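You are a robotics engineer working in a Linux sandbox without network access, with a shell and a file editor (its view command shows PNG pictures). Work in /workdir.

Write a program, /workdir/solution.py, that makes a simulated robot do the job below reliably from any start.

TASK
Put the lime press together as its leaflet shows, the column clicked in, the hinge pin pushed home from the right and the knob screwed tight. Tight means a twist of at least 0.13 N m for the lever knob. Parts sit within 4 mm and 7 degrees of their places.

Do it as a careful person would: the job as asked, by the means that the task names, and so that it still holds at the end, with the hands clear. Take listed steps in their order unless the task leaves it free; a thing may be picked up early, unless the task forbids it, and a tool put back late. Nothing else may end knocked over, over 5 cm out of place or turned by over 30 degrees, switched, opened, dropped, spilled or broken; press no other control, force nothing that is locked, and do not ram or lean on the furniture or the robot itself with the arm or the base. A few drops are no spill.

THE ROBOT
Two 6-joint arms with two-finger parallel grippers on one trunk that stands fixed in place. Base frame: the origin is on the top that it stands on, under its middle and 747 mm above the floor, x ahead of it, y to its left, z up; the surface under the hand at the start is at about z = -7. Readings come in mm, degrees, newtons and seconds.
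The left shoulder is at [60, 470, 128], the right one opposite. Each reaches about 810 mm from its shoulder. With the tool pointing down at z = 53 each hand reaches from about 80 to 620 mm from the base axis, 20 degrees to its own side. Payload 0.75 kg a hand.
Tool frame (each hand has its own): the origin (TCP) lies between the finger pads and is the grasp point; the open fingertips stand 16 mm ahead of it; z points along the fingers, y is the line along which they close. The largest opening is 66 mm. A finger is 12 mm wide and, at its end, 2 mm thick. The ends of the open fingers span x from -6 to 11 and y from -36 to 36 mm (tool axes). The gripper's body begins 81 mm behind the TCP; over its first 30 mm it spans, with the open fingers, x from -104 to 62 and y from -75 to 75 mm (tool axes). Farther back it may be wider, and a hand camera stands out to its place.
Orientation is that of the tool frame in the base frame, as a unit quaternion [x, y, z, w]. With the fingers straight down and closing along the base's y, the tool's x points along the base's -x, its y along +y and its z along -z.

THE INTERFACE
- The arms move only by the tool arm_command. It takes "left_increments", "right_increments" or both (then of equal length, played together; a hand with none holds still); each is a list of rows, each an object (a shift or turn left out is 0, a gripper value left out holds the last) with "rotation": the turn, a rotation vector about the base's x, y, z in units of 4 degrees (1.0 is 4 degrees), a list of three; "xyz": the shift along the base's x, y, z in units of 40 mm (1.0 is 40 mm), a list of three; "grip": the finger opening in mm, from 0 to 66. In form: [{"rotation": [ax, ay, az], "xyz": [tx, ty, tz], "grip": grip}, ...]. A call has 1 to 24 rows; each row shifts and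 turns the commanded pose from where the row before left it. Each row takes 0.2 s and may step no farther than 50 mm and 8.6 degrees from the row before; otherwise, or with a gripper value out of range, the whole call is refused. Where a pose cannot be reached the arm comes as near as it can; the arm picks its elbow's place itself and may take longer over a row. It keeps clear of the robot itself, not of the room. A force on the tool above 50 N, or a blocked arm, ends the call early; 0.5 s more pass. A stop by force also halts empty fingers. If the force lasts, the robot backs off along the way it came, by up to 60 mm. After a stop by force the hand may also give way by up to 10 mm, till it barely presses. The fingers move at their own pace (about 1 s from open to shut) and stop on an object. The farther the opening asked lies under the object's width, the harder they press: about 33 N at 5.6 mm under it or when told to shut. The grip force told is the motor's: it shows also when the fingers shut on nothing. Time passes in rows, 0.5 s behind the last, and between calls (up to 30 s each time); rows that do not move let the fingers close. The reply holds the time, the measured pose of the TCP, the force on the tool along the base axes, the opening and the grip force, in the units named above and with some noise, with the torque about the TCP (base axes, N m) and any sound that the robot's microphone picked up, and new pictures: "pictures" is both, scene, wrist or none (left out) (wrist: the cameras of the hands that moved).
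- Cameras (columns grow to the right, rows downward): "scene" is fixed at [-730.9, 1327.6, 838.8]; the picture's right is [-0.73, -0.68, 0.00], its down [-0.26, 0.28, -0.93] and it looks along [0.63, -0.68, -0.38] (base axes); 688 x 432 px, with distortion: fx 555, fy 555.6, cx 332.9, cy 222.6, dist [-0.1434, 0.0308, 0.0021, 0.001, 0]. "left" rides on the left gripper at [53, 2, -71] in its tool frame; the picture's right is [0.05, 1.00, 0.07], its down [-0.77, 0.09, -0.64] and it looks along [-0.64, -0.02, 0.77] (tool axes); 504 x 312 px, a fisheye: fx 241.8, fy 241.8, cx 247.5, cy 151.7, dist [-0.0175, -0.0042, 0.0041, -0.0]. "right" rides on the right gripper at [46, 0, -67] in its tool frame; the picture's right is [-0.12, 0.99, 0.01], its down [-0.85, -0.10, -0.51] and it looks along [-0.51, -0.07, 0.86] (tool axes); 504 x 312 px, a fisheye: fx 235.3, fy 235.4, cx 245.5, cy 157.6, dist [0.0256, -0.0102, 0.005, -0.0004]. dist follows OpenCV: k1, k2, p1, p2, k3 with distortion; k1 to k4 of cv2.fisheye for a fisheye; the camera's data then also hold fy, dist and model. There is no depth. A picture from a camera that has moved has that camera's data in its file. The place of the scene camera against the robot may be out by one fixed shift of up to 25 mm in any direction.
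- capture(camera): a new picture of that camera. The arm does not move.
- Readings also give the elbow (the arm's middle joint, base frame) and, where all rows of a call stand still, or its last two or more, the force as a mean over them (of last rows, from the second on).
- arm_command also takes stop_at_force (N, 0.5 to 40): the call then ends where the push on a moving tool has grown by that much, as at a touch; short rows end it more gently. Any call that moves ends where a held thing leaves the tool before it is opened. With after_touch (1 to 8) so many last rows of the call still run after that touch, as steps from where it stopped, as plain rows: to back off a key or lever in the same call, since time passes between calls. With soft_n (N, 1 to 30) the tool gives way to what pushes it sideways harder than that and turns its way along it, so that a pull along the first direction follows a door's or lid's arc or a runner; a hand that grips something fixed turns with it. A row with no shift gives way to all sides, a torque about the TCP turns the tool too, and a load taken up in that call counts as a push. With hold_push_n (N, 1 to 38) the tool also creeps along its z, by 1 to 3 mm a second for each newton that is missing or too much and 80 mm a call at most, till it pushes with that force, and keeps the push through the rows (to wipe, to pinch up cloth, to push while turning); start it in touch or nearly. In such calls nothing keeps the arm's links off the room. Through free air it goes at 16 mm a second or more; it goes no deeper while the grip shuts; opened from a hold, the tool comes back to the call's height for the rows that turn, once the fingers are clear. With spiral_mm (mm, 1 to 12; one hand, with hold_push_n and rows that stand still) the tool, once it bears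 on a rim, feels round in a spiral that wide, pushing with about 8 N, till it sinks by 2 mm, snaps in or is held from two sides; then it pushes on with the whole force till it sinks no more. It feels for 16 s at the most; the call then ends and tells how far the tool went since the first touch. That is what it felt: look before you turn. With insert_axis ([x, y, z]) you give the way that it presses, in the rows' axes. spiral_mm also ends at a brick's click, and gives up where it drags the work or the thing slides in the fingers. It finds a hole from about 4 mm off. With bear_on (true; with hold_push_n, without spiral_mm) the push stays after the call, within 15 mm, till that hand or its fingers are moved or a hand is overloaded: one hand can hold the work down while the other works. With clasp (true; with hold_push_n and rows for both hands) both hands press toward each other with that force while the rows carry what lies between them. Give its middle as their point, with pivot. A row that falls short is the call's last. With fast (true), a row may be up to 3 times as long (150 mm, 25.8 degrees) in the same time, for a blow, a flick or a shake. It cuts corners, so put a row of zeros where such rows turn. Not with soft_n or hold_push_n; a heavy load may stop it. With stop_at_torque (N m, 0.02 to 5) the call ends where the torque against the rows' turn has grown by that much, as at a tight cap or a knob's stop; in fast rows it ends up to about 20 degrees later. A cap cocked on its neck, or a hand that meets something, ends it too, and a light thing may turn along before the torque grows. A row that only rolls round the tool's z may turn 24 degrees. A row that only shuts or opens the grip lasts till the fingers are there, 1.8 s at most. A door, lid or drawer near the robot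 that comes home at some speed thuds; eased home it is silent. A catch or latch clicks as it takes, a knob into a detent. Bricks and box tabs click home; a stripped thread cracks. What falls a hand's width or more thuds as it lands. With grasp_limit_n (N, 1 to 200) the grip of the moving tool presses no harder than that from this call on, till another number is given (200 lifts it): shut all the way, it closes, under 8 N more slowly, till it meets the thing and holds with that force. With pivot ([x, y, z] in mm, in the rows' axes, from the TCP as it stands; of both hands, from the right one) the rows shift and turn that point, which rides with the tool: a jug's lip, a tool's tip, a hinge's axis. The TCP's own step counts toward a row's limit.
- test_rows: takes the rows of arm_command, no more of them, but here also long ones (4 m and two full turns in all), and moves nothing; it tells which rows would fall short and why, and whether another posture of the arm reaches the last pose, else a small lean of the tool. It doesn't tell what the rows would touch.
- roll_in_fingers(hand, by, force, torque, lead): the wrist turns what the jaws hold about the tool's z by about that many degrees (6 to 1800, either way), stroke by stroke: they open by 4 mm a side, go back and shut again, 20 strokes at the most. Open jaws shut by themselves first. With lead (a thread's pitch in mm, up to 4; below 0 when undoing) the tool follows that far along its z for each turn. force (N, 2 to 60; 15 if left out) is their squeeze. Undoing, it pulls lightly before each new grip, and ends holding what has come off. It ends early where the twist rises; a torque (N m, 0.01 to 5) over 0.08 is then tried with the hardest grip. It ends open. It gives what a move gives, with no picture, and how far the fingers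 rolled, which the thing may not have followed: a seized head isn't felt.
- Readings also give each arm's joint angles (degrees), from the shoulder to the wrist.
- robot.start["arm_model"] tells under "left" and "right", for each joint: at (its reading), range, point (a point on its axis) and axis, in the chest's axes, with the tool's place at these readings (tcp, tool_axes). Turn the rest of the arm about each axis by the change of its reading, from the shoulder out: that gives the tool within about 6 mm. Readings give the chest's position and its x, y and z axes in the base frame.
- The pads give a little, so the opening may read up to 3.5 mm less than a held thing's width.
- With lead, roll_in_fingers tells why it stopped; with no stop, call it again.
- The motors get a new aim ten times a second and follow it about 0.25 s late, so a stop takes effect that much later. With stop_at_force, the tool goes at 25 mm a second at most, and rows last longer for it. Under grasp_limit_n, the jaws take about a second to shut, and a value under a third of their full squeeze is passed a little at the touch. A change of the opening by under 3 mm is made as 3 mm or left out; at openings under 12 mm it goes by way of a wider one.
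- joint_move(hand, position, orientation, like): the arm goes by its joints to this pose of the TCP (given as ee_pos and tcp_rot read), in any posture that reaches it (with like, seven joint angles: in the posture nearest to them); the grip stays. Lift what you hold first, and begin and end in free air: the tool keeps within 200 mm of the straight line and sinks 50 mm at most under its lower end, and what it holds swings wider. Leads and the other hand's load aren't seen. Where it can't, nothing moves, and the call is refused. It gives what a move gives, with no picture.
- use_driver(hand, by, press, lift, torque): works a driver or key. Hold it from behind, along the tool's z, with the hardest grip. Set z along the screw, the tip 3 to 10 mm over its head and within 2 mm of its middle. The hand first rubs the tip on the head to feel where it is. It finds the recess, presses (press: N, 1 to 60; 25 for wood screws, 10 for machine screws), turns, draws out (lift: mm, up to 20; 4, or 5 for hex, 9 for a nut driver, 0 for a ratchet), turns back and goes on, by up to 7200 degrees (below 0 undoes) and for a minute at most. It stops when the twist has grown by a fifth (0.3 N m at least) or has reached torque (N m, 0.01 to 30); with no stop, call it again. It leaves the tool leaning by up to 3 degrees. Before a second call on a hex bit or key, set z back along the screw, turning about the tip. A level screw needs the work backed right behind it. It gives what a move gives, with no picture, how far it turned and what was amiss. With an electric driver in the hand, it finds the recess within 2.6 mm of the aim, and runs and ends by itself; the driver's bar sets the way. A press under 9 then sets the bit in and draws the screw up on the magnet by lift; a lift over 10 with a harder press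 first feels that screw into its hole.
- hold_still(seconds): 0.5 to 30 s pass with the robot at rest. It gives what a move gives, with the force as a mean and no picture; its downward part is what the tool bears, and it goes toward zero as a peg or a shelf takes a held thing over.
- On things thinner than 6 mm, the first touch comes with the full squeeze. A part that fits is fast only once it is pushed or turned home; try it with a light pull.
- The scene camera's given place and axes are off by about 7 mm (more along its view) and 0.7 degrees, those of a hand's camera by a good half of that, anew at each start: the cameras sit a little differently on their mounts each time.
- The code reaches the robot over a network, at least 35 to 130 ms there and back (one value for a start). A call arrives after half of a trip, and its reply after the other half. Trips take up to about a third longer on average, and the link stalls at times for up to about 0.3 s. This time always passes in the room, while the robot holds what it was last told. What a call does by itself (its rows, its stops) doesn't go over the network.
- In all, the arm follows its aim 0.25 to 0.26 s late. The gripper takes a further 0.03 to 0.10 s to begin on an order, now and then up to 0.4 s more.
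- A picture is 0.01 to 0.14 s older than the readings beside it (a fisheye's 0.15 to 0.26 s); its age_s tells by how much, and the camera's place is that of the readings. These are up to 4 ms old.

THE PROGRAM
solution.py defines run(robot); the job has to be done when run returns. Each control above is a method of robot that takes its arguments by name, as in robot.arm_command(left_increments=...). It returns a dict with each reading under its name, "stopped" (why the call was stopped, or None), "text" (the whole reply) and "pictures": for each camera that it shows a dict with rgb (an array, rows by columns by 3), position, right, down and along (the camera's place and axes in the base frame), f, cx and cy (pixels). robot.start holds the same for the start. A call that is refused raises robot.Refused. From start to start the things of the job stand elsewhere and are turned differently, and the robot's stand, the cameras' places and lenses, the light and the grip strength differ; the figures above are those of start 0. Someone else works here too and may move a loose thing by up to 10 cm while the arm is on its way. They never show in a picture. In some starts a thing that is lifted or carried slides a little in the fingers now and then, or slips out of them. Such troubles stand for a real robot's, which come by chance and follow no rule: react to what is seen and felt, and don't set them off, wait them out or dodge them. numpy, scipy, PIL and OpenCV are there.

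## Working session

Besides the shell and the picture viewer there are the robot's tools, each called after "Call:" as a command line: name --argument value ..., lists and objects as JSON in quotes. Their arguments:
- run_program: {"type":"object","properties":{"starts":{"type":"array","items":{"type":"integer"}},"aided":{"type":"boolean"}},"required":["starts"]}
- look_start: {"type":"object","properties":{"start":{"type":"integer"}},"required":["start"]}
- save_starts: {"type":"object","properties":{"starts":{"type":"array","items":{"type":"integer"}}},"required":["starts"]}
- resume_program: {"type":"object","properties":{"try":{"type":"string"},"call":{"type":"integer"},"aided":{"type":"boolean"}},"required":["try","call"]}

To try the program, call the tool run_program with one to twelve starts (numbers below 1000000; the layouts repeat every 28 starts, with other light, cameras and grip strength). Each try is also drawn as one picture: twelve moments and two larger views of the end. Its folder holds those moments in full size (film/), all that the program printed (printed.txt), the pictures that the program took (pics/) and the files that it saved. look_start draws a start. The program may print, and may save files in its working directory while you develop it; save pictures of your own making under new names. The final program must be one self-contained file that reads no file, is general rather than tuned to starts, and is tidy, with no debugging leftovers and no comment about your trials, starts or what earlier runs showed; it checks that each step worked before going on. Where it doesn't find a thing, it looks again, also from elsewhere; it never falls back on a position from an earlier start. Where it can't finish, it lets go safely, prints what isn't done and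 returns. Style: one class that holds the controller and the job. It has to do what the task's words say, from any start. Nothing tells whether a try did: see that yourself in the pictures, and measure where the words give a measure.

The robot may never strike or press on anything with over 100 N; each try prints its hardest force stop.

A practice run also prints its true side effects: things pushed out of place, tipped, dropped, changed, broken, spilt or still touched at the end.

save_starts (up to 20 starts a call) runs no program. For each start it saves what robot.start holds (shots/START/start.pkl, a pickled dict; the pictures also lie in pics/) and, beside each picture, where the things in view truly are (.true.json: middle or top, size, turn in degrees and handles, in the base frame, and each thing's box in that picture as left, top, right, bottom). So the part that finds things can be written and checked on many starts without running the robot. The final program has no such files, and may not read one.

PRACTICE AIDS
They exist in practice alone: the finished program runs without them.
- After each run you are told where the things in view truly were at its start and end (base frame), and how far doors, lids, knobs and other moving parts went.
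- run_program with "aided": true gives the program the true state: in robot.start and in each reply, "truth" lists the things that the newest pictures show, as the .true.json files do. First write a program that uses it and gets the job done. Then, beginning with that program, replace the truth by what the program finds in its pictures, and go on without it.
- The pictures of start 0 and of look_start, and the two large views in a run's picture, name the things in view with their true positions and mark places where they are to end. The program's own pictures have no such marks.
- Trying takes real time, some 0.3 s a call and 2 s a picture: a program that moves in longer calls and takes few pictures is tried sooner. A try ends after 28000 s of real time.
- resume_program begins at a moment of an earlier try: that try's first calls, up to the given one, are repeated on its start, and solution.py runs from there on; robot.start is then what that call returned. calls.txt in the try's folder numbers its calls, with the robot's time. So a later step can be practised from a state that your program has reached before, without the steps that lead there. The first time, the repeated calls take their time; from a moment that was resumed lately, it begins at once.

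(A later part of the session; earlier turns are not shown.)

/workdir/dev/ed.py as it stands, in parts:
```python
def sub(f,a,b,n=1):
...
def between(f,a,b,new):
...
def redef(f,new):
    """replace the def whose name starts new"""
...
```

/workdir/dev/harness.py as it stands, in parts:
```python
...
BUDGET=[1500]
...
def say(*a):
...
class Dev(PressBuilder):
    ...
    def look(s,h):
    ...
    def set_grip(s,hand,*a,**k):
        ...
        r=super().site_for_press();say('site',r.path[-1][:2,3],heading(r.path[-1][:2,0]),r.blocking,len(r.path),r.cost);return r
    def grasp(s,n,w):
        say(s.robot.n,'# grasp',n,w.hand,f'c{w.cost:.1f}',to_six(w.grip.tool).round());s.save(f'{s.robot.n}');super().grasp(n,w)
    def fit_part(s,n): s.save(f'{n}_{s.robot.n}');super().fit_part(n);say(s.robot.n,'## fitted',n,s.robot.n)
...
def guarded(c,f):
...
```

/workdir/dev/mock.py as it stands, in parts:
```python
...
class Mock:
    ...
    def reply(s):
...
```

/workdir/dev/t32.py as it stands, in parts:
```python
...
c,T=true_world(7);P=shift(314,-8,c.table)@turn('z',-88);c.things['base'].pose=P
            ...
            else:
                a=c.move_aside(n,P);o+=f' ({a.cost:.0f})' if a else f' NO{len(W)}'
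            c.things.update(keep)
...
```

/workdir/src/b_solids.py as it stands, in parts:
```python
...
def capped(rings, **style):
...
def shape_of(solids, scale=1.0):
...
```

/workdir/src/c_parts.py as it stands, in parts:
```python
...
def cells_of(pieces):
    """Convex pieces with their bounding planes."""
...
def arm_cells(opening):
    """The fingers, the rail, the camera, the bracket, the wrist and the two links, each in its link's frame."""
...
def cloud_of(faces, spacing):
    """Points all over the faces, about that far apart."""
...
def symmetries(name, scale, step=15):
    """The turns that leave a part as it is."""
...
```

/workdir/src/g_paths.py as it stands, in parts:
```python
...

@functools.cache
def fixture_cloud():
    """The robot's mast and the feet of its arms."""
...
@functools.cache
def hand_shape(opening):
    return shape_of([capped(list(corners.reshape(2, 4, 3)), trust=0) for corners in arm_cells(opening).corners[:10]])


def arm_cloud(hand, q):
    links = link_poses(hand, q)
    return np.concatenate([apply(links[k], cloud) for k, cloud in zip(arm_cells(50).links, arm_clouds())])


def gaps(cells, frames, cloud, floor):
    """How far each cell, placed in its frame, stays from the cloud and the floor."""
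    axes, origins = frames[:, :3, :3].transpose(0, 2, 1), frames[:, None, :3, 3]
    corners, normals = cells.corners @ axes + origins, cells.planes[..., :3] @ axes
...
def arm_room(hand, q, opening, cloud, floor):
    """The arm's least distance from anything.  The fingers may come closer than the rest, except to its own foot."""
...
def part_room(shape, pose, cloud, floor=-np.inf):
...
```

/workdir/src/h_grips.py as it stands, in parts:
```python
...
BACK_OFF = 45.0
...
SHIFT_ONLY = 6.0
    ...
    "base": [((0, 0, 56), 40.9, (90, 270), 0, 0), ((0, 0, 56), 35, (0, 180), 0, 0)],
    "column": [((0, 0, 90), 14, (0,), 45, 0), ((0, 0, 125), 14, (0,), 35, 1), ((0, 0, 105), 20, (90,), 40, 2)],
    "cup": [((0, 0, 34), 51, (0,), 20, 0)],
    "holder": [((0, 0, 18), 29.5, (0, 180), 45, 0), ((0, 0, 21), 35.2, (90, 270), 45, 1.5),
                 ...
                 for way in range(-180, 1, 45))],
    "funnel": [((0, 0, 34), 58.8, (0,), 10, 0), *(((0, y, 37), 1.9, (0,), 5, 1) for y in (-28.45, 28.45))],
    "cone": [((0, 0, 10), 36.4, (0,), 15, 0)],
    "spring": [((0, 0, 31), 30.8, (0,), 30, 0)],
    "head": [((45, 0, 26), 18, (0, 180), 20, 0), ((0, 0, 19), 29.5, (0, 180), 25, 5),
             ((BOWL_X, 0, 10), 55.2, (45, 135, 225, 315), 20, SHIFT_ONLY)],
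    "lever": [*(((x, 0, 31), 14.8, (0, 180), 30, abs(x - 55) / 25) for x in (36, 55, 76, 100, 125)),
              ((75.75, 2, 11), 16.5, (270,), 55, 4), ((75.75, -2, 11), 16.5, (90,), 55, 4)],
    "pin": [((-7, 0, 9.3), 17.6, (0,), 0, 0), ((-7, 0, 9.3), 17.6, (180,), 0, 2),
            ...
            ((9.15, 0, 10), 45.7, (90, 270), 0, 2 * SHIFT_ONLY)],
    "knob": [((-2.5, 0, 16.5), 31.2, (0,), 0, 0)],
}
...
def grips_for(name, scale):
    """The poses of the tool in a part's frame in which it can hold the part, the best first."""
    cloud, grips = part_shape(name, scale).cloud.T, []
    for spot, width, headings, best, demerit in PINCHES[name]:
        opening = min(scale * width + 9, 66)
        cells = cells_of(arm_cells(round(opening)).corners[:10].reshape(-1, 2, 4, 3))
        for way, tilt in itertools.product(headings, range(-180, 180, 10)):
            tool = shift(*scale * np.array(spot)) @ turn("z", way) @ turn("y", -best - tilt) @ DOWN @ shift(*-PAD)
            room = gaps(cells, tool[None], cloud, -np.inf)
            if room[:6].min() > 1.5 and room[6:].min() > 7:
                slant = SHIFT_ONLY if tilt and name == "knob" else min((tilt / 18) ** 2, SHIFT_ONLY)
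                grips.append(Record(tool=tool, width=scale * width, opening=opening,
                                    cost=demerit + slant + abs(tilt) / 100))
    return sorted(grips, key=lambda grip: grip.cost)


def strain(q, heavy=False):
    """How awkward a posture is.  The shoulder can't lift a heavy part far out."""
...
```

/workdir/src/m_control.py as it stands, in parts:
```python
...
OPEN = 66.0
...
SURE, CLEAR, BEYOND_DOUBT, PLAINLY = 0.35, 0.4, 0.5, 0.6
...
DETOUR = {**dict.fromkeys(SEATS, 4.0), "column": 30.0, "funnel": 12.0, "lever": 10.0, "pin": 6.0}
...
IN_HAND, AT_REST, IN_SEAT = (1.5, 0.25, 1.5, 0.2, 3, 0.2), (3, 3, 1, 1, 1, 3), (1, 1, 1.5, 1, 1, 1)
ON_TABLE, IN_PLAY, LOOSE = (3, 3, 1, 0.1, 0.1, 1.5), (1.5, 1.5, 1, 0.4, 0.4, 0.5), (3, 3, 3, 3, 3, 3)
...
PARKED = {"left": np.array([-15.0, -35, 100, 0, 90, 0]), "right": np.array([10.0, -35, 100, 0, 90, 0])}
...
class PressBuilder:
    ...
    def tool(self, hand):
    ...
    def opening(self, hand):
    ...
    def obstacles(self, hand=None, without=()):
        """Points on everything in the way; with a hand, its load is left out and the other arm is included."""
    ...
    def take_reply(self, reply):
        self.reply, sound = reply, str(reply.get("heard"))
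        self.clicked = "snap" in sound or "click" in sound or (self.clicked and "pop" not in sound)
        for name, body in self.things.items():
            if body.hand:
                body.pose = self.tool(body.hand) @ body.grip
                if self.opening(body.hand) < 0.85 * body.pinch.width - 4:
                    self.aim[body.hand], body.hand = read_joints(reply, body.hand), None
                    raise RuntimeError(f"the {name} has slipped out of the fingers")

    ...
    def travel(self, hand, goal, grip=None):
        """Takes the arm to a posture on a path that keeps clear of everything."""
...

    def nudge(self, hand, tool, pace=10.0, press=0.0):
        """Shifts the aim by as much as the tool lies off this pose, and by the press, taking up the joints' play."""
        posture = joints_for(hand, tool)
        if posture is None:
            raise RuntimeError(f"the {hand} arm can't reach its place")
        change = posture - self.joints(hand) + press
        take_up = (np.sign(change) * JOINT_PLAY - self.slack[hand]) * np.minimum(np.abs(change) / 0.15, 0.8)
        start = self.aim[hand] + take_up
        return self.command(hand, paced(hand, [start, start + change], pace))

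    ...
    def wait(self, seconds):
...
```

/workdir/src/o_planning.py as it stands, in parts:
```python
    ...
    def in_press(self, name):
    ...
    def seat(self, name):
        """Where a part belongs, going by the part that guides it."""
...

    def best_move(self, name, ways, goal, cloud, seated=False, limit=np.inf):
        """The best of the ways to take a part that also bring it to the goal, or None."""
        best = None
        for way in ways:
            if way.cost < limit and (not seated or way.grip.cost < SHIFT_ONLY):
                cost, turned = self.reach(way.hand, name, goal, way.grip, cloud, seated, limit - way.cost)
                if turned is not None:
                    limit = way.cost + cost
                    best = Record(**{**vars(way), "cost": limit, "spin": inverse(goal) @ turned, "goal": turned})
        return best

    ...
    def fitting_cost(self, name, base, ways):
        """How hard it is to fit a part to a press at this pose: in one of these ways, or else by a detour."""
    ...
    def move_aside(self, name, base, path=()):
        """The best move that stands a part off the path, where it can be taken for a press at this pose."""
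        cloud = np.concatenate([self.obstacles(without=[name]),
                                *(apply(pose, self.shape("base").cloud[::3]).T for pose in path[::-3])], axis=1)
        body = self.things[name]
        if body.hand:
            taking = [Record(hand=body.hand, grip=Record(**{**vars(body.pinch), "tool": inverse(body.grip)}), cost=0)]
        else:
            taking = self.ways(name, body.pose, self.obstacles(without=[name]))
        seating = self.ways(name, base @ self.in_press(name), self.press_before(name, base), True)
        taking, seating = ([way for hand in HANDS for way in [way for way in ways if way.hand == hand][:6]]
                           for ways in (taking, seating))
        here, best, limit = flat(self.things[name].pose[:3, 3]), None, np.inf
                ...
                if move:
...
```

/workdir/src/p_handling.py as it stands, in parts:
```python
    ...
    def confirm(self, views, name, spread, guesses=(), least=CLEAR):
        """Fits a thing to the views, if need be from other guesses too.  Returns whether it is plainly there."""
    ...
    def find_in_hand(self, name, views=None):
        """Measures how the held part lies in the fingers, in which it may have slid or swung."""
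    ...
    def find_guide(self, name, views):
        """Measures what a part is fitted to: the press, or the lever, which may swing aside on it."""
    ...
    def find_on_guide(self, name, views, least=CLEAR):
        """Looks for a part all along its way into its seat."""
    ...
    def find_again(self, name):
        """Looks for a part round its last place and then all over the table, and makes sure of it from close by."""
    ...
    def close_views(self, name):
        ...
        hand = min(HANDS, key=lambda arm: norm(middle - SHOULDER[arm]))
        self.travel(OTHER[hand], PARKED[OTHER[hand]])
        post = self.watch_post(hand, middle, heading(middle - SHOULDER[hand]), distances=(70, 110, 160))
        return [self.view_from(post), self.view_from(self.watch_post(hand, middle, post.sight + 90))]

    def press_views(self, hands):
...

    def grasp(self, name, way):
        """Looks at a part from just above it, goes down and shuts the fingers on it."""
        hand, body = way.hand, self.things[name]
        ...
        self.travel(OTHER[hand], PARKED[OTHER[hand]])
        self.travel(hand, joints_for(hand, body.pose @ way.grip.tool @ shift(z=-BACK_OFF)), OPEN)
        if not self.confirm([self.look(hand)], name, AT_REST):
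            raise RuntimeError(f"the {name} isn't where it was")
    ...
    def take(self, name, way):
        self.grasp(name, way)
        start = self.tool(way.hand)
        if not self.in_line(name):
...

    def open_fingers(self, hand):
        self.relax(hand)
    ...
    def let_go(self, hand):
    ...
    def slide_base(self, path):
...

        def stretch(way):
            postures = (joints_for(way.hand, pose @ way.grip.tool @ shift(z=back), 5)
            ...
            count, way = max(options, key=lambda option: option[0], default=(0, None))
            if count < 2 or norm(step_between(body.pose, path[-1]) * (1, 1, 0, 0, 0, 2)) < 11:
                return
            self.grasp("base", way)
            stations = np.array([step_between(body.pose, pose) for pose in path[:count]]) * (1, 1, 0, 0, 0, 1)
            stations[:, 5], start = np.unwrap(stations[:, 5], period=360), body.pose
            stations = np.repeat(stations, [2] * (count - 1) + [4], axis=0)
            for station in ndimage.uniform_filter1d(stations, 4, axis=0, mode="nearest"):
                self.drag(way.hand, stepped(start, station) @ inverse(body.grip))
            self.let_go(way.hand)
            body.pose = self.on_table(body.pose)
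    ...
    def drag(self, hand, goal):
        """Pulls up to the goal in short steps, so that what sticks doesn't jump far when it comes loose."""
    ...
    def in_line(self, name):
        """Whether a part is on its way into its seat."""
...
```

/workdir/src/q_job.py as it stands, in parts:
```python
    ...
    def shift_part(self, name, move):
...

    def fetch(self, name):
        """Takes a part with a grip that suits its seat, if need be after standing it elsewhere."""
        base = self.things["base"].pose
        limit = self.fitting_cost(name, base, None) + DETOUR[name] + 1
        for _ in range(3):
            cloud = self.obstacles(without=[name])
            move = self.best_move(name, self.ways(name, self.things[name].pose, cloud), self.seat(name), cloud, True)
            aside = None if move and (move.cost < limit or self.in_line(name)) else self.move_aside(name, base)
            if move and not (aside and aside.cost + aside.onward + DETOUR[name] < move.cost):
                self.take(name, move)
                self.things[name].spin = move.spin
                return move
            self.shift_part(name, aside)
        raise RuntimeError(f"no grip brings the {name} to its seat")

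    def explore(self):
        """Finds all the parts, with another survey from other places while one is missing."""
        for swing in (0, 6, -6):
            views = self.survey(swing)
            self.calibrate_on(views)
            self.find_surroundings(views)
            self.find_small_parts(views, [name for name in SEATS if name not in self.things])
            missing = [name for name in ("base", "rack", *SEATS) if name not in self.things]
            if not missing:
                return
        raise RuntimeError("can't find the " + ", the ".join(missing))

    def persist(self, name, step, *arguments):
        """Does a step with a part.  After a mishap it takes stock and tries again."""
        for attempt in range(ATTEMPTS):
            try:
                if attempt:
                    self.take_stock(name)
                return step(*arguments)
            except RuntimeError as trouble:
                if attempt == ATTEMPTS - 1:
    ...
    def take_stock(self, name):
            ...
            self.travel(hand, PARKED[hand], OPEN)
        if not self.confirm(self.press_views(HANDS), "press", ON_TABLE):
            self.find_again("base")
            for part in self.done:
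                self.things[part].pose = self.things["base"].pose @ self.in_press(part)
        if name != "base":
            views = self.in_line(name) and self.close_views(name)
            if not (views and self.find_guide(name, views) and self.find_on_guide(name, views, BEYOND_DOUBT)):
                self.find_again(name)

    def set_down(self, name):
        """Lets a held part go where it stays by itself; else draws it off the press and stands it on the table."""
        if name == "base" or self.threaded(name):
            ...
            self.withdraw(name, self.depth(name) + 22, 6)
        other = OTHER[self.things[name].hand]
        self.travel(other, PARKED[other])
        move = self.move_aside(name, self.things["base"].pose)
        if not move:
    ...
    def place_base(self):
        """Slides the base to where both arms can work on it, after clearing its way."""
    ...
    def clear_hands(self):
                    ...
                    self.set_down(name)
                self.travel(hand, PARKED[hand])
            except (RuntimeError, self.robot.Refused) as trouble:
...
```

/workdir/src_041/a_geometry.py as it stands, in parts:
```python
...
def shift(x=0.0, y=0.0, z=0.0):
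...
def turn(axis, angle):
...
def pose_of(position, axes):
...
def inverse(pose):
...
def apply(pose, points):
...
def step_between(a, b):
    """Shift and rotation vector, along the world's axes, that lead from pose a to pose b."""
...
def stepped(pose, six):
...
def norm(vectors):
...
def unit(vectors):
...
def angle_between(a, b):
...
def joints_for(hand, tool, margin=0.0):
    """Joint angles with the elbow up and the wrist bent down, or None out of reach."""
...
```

View /tmp/a.png

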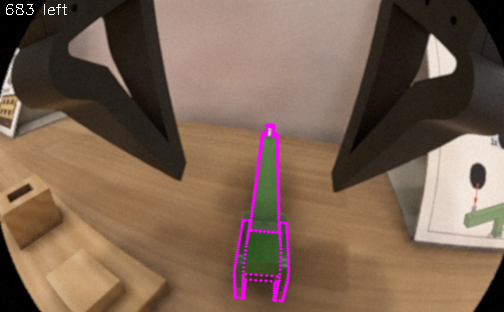

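```bash
cd /workdir; cp -r src src_059; cd dev; PYTHONPATH=. python - <<'E'
from ed import *
sub('h_grips.py','''[*(((x, 0, 31), 14.8, (0, 180), 30, abs(x - 55) / 25) for x in (36, 55, 76, 100, 125)),
              ((75.75, 2, 11), 16.5, (270,), 55, 4), ((75.75, -2, 11), 16.5, (90,), 55, 4)],''',
'''[*(((x, 0, 31), 14.8, (0, 180), 30, ((x - 62) / 22) ** 2) for x in (40, 55, 76, 100, 120)),
              ((75.75, 0, 14), 16.5, (90, 270), 90, SHIFT_ONLY)],''')
sub('h_grips.py','''((0, 0, 105), 20, (90,), 40, 2)],''','''((0, 0, 105), 20, (90,), 40, 2),
               ((0, 0, 78), 14, (0,), 90, SHIFT_ONLY), ((0, 0, 78), 20, (90,), 90, SHIFT_ONLY)],''')
sub('h_grips.py','''"cup": [((0, 0, 34), 51, (0,), 20, 0)],''','''"cup": [((0, 0, 34), 51, (0,), 20, 0), ((0, 0, 14), 51, (0,), 140, SHIFT_ONLY)],''')
sub('h_grips.py','''5, 1) for y in (-28.45, 28.45))],''','''5, 1) for y in (-28.45, 28.45)),
               ((0, 0, 23), 48, (0,), 180, SHIFT_ONLY)],''')
sub('h_grips.py','''"cone": [((0, 0, 10), 36.4, (0,), 15, 0)],''','''"cone": [((0, 0, 10), 36.4, (0,), 15, 0), ((0, 0, 1), 53, (0,), 140, SHIFT_ONLY)],''')
sub('h_grips.py','''(45, 135, 225, 315), 20, SHIFT_ONLY)],''','''(45, 135, 225, 315), 20, SHIFT_ONLY),
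             ((0, 0, 12), 35.2, (90, 270), 130, SHIFT_ONLY)],''')
sub('h_grips.py','''"knob": [((-2.5, 0, 16.5), 31.2, (0,), 0, 0)],''','''"knob": [((-2.5, 0, 16.5), 31.2, (0,), 0, 0)],''')
sub('h_grips.py','''        cells = cells_of(arm_cells(round(opening)).corners[:10].reshape(-1, 2, 4, 3))
''','')
sub('h_grips.py','''            room = gaps(cells, tool[None], cloud, -np.inf)
            if room[:6].min() > 1.5 and room[6:].min() > 7:
''','''            if hand_fits(tool, opening, cloud):
''')
sub('h_grips.py','''@functools.cache
def grips_for''','''def hand_fits(tool, opening, cloud, margin=1.5):
    """Whether the fingers stay this far from the cloud, and the rest of the hand a little farther."""
    room = gaps(hand_shape(round(opening)).cells, tool[None], cloud, -np.inf)
    return room[:6].min() > margin and room[6:].min() > margin + 5.5


@functools.cache
def grips_for''')
redef('g_paths.py','''
def hand_shape(opening):
    pieces = arm_cells(opening).corners[:10].reshape(-1, 2, 4, 3)
    shape = shape_of([capped(list(ends), trust=0) for ends in pieces])
    shape.cells = cells_of(pieces)
    return shape


@functools.lru_cache(maxsize=8)
def hand_cloud(opening):
    return cloud_of(hand_shape(opening).faces, 6)
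''')
open('/workdir/src/h_grips.py','a').write('''

def meeting_poses(giver, given, taken):
    """Poses of a part, high between the arms, in which two tools that hold it point toward each other."""
    sides = np.array([given[:3, 2] - taken[:3, 2], given[:3, 2] + taken[:3, 2] + 0.01 * given[:3, 0]])
    facing = Rotation.align_vectors(unit(np.array([SHOULDER[OTHER[giver]] - SHOULDER[giver], -UP])), unit(sides))[0]
    return [shift(x, 0, z) @ turn("y", lean) @ turn("x", slope) @ pose_of((0, 0, 0), facing.as_matrix())
            for x, z, lean, slope in itertools.product((180, 300, 420), (200, 290, 380), (-40, 0, 40), (-20, 0, 20))]
''')
open('/workdir/src/o_planning.py','a').write('''    def best_pass(self, name, givers):
        """The best of these ways to hold a part out so that the other hand can take it with a better grip, or None."""
        cloud, options = self.obstacles(without=[name]), []
        seating = {(way.hand, id(way.grip)): way for way in self.ways(name, self.seat(name), cloud, True)}
        grips = [grip for grip in grips_for(name, self.scale) if grip.cost < SHIFT_ONLY]
        for giver, grip, spin in itertools.product(givers, grips, symmetries(name, self.scale, 30)):
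            onward = seating.get((OTHER[giver.hand], id(grip)))
            angle = angle_between(giver.grip.tool[:3, 2], (spin @ grip.tool)[:3, 2])
            cost = giver.cost + (onward.cost if onward else grip.cost + 12) + ((angle - 115) / 30) ** 2
            options.append(Record(cost=cost, giver=giver, hand=OTHER[giver.hand], grip=grip, spin=spin, onward=onward))
        for option in sorted(options, key=lambda option: option.cost):
            given, taken = option.giver.grip, option.spin @ option.grip.tool
            fingers = np.concatenate([apply(given.tool, hand_cloud(round(given.width) + more)) for more in (0, 8)]).T
            if all(hand_fits(taken @ shift(z=-back), opening, fingers, 3) for back, opening in (
                    (0, option.grip.width), (0, option.grip.opening), (20, option.grip.opening), (BACK_OFF, OPEN))):
                option.pose = self.meeting(name, {option.giver.hand: given.tool, option.hand: taken}, cloud)
                if option.pose is not None:
                    return option
        return None

    def meeting(self, name, tools, cloud):
        """The pose of a part that suits both arms best for holding it with these tools, or None."""
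        options = []
        for pose in meeting_poses("left", tools["left"], tools["right"]):
            pose = shift(*pose[:3, 3] - apply(pose, self.shape(name).middle)) @ pose
            postures = [(hand, joints_for(hand, pose @ tools[hand] @ shift(z=-back), 8))
                        for hand in HANDS for back in (0, BACK_OFF)]
            options.append((sum(strain(q) for _, q in postures) / 2 + pose[2, 3] / 100, pose, postures))
        for cost, pose, postures in sorted(options, key=lambda option: option[0]):
            if cost < 16 and part_room(self.shape(name), pose, cloud) > 30 and all(
                    arm_room(hand, q, OPEN, cloud, self.table) > 30 for hand, q in postures):
                return pose
        return None

''')
between('h_grips.py','def meeting_poses',None,'''def meeting_poses(left, right):
    """Poses of a part, high between the arms, in which the two tools that hold it point toward each other."""
    sides = np.array([right[:3, 2] - left[:3, 2], right[:3, 2] + left[:3, 2] + 0.01 * left[:3, 0]])
    facing = pose_of((0, 0, 0), Rotation.align_vectors([(0, 1, 0), -UP], unit(sides))[0].as_matrix())
    return [shift(x, 0, z) @ turn("y", lean) @ turn("x", slope) @ facing
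            for x, z, lean, slope in itertools.product((180, 300, 420), (150, 250, 350), (-40, 0, 40), (-20, 0, 20))]
''')
# handling
sub('p_handling.py','''    def grasp(self, name, way):
''','''    def grasp(self, name, way, spread=AT_REST):
''')
sub('p_handling.py','''        self.travel(OTHER[hand], PARKED[OTHER[hand]])
        self.travel(hand, joints_for(hand, body.pose @ way.grip.tool @ shift(z=-BACK_OFF)), OPEN)
        if not self.confirm([self.look(hand)], name, AT_REST):''','''        self.travel(hand, joints_for(hand, body.pose @ way.grip.tool @ shift(z=-BACK_OFF)), OPEN)
        if not self.confirm([self.look(hand)], name, spread):''')
sub('p_handling.py','''        self.grasp(name, way)
        start =''','''        self.park(OTHER[way.hand])
        self.grasp(name, way)
        start =''')
sub('p_handling.py','''            self.grasp("base", way)
''','''            self.park(OTHER[way.hand])
            self.grasp("base", way)
''')
sub('p_handling.py','''self.travel(OTHER[hand], PARKED[OTHER[hand]])''','self.park(OTHER[hand])',0)
sub('q_job.py','''        other = OTHER[self.things[name].hand]
        self.travel(other, PARKED[other])
''','''        self.park(OTHER[self.things[name].hand])
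''')
sub('q_job.py','self.travel(hand, PARKED[hand])','self.park(hand)')
sub('m_control.py','''    def nudge(''','''    def park(self, hand):
        self.travel(hand, PARKED[hand])

    def nudge(''')
sub('p_handling.py','''    def open_fingers(''','''    def pass_on(self, name, plan):
        """Holds a part out for the other hand, which takes it over."""
        body = self.things[name]
        giver = body.hand
        self.travel(giver, joints_for(giver, plan.pose @ inverse(body.grip)))
        self.find_in_hand(name)
        body.hand, plan.start = None, body.pose @ plan.spin
        try:
            self.grasp(name, plan, LOOSE)
        finally:
            body.hand = body.hand or giver
        self.let_go(giver)
        self.park(giver)
        self.find_in_hand(name)

    def open_fingers(''')
sub('p_handling.py','''            for station in ndimage.uniform_filter1d(stations, 4, axis=0, mode="nearest"):
                self.drag(way.hand, stepped(start, station) @ inverse(body.grip))
''','''            ahead = [stepped(start, step) for step in ndimage.uniform_filter1d(stations, 4, axis=0, mode="nearest")]
            while ahead:
                self.drag(way.hand, ahead[0] @ inverse(body.grip))
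                del ahead[:1 + np.argmin([distance(pose) for pose in ahead])]
''')
sub('p_handling.py','''norm(step_between(body.pose, path[-1]) * (1, 1, 0, 0, 0, 2)) < 11''','distance(path[-1]) < 11')
sub('p_handling.py','''        def stretch(way):''','''        def distance(pose):
            return norm(step_between(body.pose, pose) * (1, 1, 0, 0, 0, 2))

        def stretch(way):''')
sub('m_control.py','''                if self.opening(body.hand) < 0.85 * body.pinch.width - 4:''','''                if "left the tool" in str(reply["stopped"]) or self.opening(body.hand) < 0.85 * body.pinch.width - 4:''')
redef('q_job.py','''
    def fetch(self, name):
        """Takes a part with a grip that suits its seat, if need be by way of another place or the other hand."""
        base, body = self.things["base"].pose, self.things[name]
        limit = self.fitting_cost(name, base, None) + DETOUR[name] + 1
        for _ in range(3):
            cloud = self.obstacles(without=[name])
            ways = self.ways(name, body.pose, cloud)
            move = self.best_move(name, ways, self.seat(name), cloud, True)
            aside = None if move and (move.cost < limit or self.in_line(name)) else self.move_aside(name, base)
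            if move and not (aside and aside.cost + aside.onward + DETOUR[name] < move.cost):
                self.take(name, move)
                body.spin = move.spin
                return
            if aside:
                self.shift_part(name, aside)
            elif self.turn_over(name, ways):
                return
        raise RuntimeError(f"no grip brings the {name} to its seat")

    def turn_over(self, name, ways):
        """Passes a part from hand to hand.  Returns whether it is then ready for its seat; else it is stood upright."""
        plan = self.best_pass(name, ways[:16])
        if plan:
            self.take(name, plan.giver)
            plan = self.best_pass(name, [self.way_held(name)])
        if not plan:
            raise RuntimeError(f"no hand can turn the {name} over")
        self.pass_on(name, plan)
        if plan.onward:
            self.things[name].spin = inverse(self.seat(name)) @ plan.onward.start
        else:
            self.set_down(name)
        return bool(plan.onward)
''')
sub('o_planning.py','''        body = self.things[name]
        if body.hand:
            taking = [Record(hand=body.hand, grip=Record(**{**vars(body.pinch), "tool": inverse(body.grip)}), cost=0)]
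        else:
            taking = self.ways(name, body.pose, self.obstacles(without=[name]))
''','''        body = self.things[name]
        taking = [self.way_held(name)] if body.hand else self.ways(name, body.pose, self.obstacles(without=[name]))
''')
sub('o_planning.py','''    def best_move(''','''    def way_held(self, name):
        body = self.things[name]
        return Record(hand=body.hand, grip=Record(**{**vars(body.pinch), "tool": inverse(body.grip)}), cost=0)

    def best_move(''')
sub('q_job.py','''                self.things[part].pose = self.things["base"].pose @ self.in_press(part)
        if name != "base":
            views = self.in_line(name) and self.close_views(name)
            if not (views and self.find_guide(name, views) and self.find_on_guide(name, views, BEYOND_DOUBT)):
                self.find_again(name)
''','''                self.things[part].pose = self.things["base"].pose @ self.in_press(part)
        if name != "base":
            views = self.in_line(name) and self.close_views(name)
            if not (views and self.find_guide(name, views) and self.find_on_guide(name, views, BEYOND_DOUBT)):
                self.find_again(name)
        if moved and name == "column":
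            self.place_base()
''')
sub('q_job.py','''        if not self.confirm(self.press_views(HANDS), "press", ON_TABLE):
''','''        moved = not self.confirm(self.press_views(HANDS), "press", ON_TABLE)
        if moved:
''')
s=open('/workdir/dev/harness.py').read()
s=s.replace("def grasp(s,n,w):","def grasp(s,n,w,*a):").replace("super().grasp(n,w)","super().grasp(n,w,*a)")
open('/workdir/dev/harness.py','w').write(s)
s=open('t32.py').read()
s=s.replace("a=c.move_aside(n,P);o+=f' ({a.cost:.0f})' if a else f' NO{len(W)}'","a=c.best_pass(n,W[:16]);o+=f' [{a.cost:.0f}{\"\" if a.onward else \"d\"} z{a.pose[2,3]:.0f}]' if a else f' NO{len(W)}'")
open('t32.py','w').write(s)
E
(timeout 550 python t32.py column cup holder funnel cone spring > /tmp/p1.txt 2>&1 & timeout 550 python t32.py head lever pin knob > /tmp/p2.txt 2>&1; wait); cat /tmp/p1.txt /tmp/p2.txt
```

```text
Traceback (most recent call last):
  File "/workdir/dev/t32.py", line 14, in <module>
    a=c.best_pass(n,W[:16]);o+=f' [{a.cost:.0f}{"" if a.onward else "d"} z{a.pose[2,3]:.0f}]' if a else f' NO{len(W)}'
  File "SRC", line 1669, in best_pass
    option.pose = self.meeting(name, {option.giver.hand: given.tool, option.hand: taken}, cloud)
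                  ~~~~~~~~~~~~^^^^^^^^^^^^^^^^^^^^^^^^^^^^^^^^^^^^^^^^^^^^^^^^^^^^^^^^^^^^^^^^^^
  File "SRC", line 1677, in meeting
    for pose in meeting_poses("left", tools["left"], tools["right"]):
                ~~~~~~~~~~~~~^^^^^^^^^^^^^^^^^^^^^^^^^^^^^^^^^^^^^^^
TypeError: meeting_poses() takes 2 positional arguments but 3 were given
Traceback (most recent call last):
  File "/workdir/dev/t32.py", line 14, in <module>
    a=c.best_pass(n,W[:16]);o+=f' [{a.cost:.0f}{"" if a.onward else "d"} z{a.pose[2,3]:.0f}]' if a else f' NO{len(W)}'
  File "SRC", line 1669, in best_pass
    option.pose = self.meeting(name, {option.giver.hand: given.tool, option.hand: taken}, cloud)
                  ~~~~~~~~~~~~^^^^^^^^^^^^^^^^^^^^^^^^^^^^^^^^^^^^^^^^^^^^^^^^^^^^^^^^^^^^^^^^^^
  File "SRC", line 1677, in meeting
    for pose in meeting_poses("left", tools["left"], tools["right"]):
                ~~~~~~~~~~~~~^^^^^^^^^^^^^^^^^^^^^^^^^^^^^^^^^^^^^^^
TypeError: meeting_poses() takes 2 positional arguments but 3 were given
```

```bash
cd /workdir/dev; PYTHONPATH=. python - <<'E'
from ed import *
sub('o_planning.py','meeting_poses("left", tools','meeting_poses(tools')
sub('o_planning.py','sum(strain(q) for _, q in postures) / 2 + pose[2, 3] / 100, pose, postures))','sum(strain(q, True) for _, q in postures) / 2 + pose[2, 3] / 100, pose, postures))')
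E
(timeout 550 python t32.py column cup holder funnel cone spring > /tmp/p1.txt 2>&1 & timeout 550 python t32.py head lever pin knob > /tmp/p2.txt 2>&1; wait); cat /tmp/p1.txt /tmp/p2.txt
```

```text
column down [-0.  1. -0.] h7: [9 z101] [9 z101] [9 z101] [9 z101] NO0 T0
column down [-1. -0. -0.] h10: [8 z75] 2 [5 z89] [8 z75] [10 z68] T1
cup down [ 0.1  1.  -0. ] h26: [10 z235] 4 6 [7 z237] [8 z133] T1
cup down [ 0. -0.  1.] h25: [7 z146] [7 z146] [10 z150] [7 z146] [6 z146] T2
holder down [ 0.2 -0.   1. ] h8: [10 z268] [10 z361] [10 z275] [10 z261] [11 z242] T1
holder down [-0.2 -1.  -0. ] h28: [16 z270] [14 z152] [24d z250] [24d z181] [16 z270] T1
holder down [-0.2  1.  -0. ] h28: [17 z142] 3 [17 z142] 5 NO0 T0
funnel down [ 0. -0.  1.] h19: NO0 NO0 NO0 NO0 NO0 T2
funnel down [ 0.7 -0.1 -0.7] h17: 4 2 5 4 3 T1
cone down [0.8 0.4 0.4] h17: [21 z240] [11 z245] [18d z146] [10 z245] [8 z246] T1
spring down [-1.  -0.3 -0. ] h16: 3 2 2 3 2 T1
head down [ 0. -0.  1.] h16: [11 z396] [14 z286] [11 z396] [11 z317] [23 z381] T1
head down [ 0.1 -0.8  0.7] h20: [13 z286] [11 z271] [10 z345] [8 z329] [19 z229] T0
head down [0.1 0.8 0.7] h20: [19 z280] [11 z275] [13 z275] [11 z280] [45 z229] T0
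lever down [ 0. -1.  0.] h10: [9 z170] [9 z170] [9 z170] [9 z209] [10 z208] T0
lever down [0. 1. 0.] h10: [9 z170] [9 z170] [9 z170] [9 z170] [11 z286] T0
lever down [-0. -0.  1.] h21: [9 z327] [9 z327] [9 z328] [9 z181] [9 z176] T1
pin down [-1. -0. -0.] h23: [11 z243] [10 z243] [10 z243] [13 z243] [10 z243] T6
knob down [0.1 0.1 1. ] h15: [9 z344] [9 z344] [21d z344] [9 z345] [8 z344] T1
knob down [ 0.8  0.6 -0.1] h16: [8 z244] [19d z241] [19d z241] [8 z239] [7 z241] T1
knob down [ 0.4 -0.5  0.7] h17: [10 z240] [8 z240] [20d z242] [8 z243] [9 z344] T1
```

```bash
cd /workdir/dev; PYTHONPATH=. python - <<'E'
from ed import *
sub('h_grips.py','((0, 0, 23), 48, (0,), 180, SHIFT_ONLY)],','((0, 0, 29), 58.8, (0,), 180, SHIFT_ONLY), ((0, 0, -2), 9.4, (0,), 180, 2 * SHIFT_ONLY)],')
E
python t32.py funnel
cat > tip.py <<'E'
import sys; sys.path.insert(0,'/workdir/dev')
from harness import *
BUDGET[0]=2100
class Tip(Dev):
    def take(s,n,w):
        super().take(n,w)
        if n in s.victims and s.done!=['base'] or n=='column' and n in s.victims:
            s.victims.remove(n);b=s.things[n];h=b.hand;cl=s.obstacles(h);mid=apply(b.pose,b.shape.middle);rng=np.random.default_rng(int(abs(mid[0])*100));best=None
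            for k in range(600):
                R=Rotation.random(random_state=rng).as_matrix()
                if R[2,2]>0.35 or (n in('lever','head','holder') and abs(R[2,0])>.4): continue
                for z in range(30,130,10):
                    if best and z>=best[0]: break
                    P=shift(*mid[:2],z)@pose_of((0,0,0),R)@shift(*-b.shape.middle);q=joints_for(h,P@inverse(b.grip),8)
                    if strain(q)<14 and arm_room(h,q,OPEN,cl,s.table)>22 and part_room(b.shape,P,cl,s.table)>14: best=z,q,R
            if best:
                s.travel(h,best[1]);b.hand=None;s.set_grip(h,OPEN);s.wait(2);say(s.robot.n,'!! TIPPED',n,best[0],best[2][2].round(1))
                raise RuntimeError('test')
def run(robot):
    c=Tip(robot);k=int(abs(robot.start['left_ee_pos'][0])*10+abs(robot.start['right_ee_pos'][1])*10);N=list(SEATS)
    c.victims=[N[i] for i in np.random.default_rng(k).choice(10,4,replace=False,p=np.array([1,1,1.3,1,1,.3,1.5,1.5,.3,1.1])/10)];say('!! victims',c.victims);guarded(c,c.build)
E
cp tip.py ../solution.py
```

```text
funnel down [ 0. -0.  1.] h19: [14 z356] [14 z356] [14 z356] [12 z252] [12 z250] T4
funnel down [ 0.7 -0.1 -0.7] h17: 6 2 2 4 9 T2
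```

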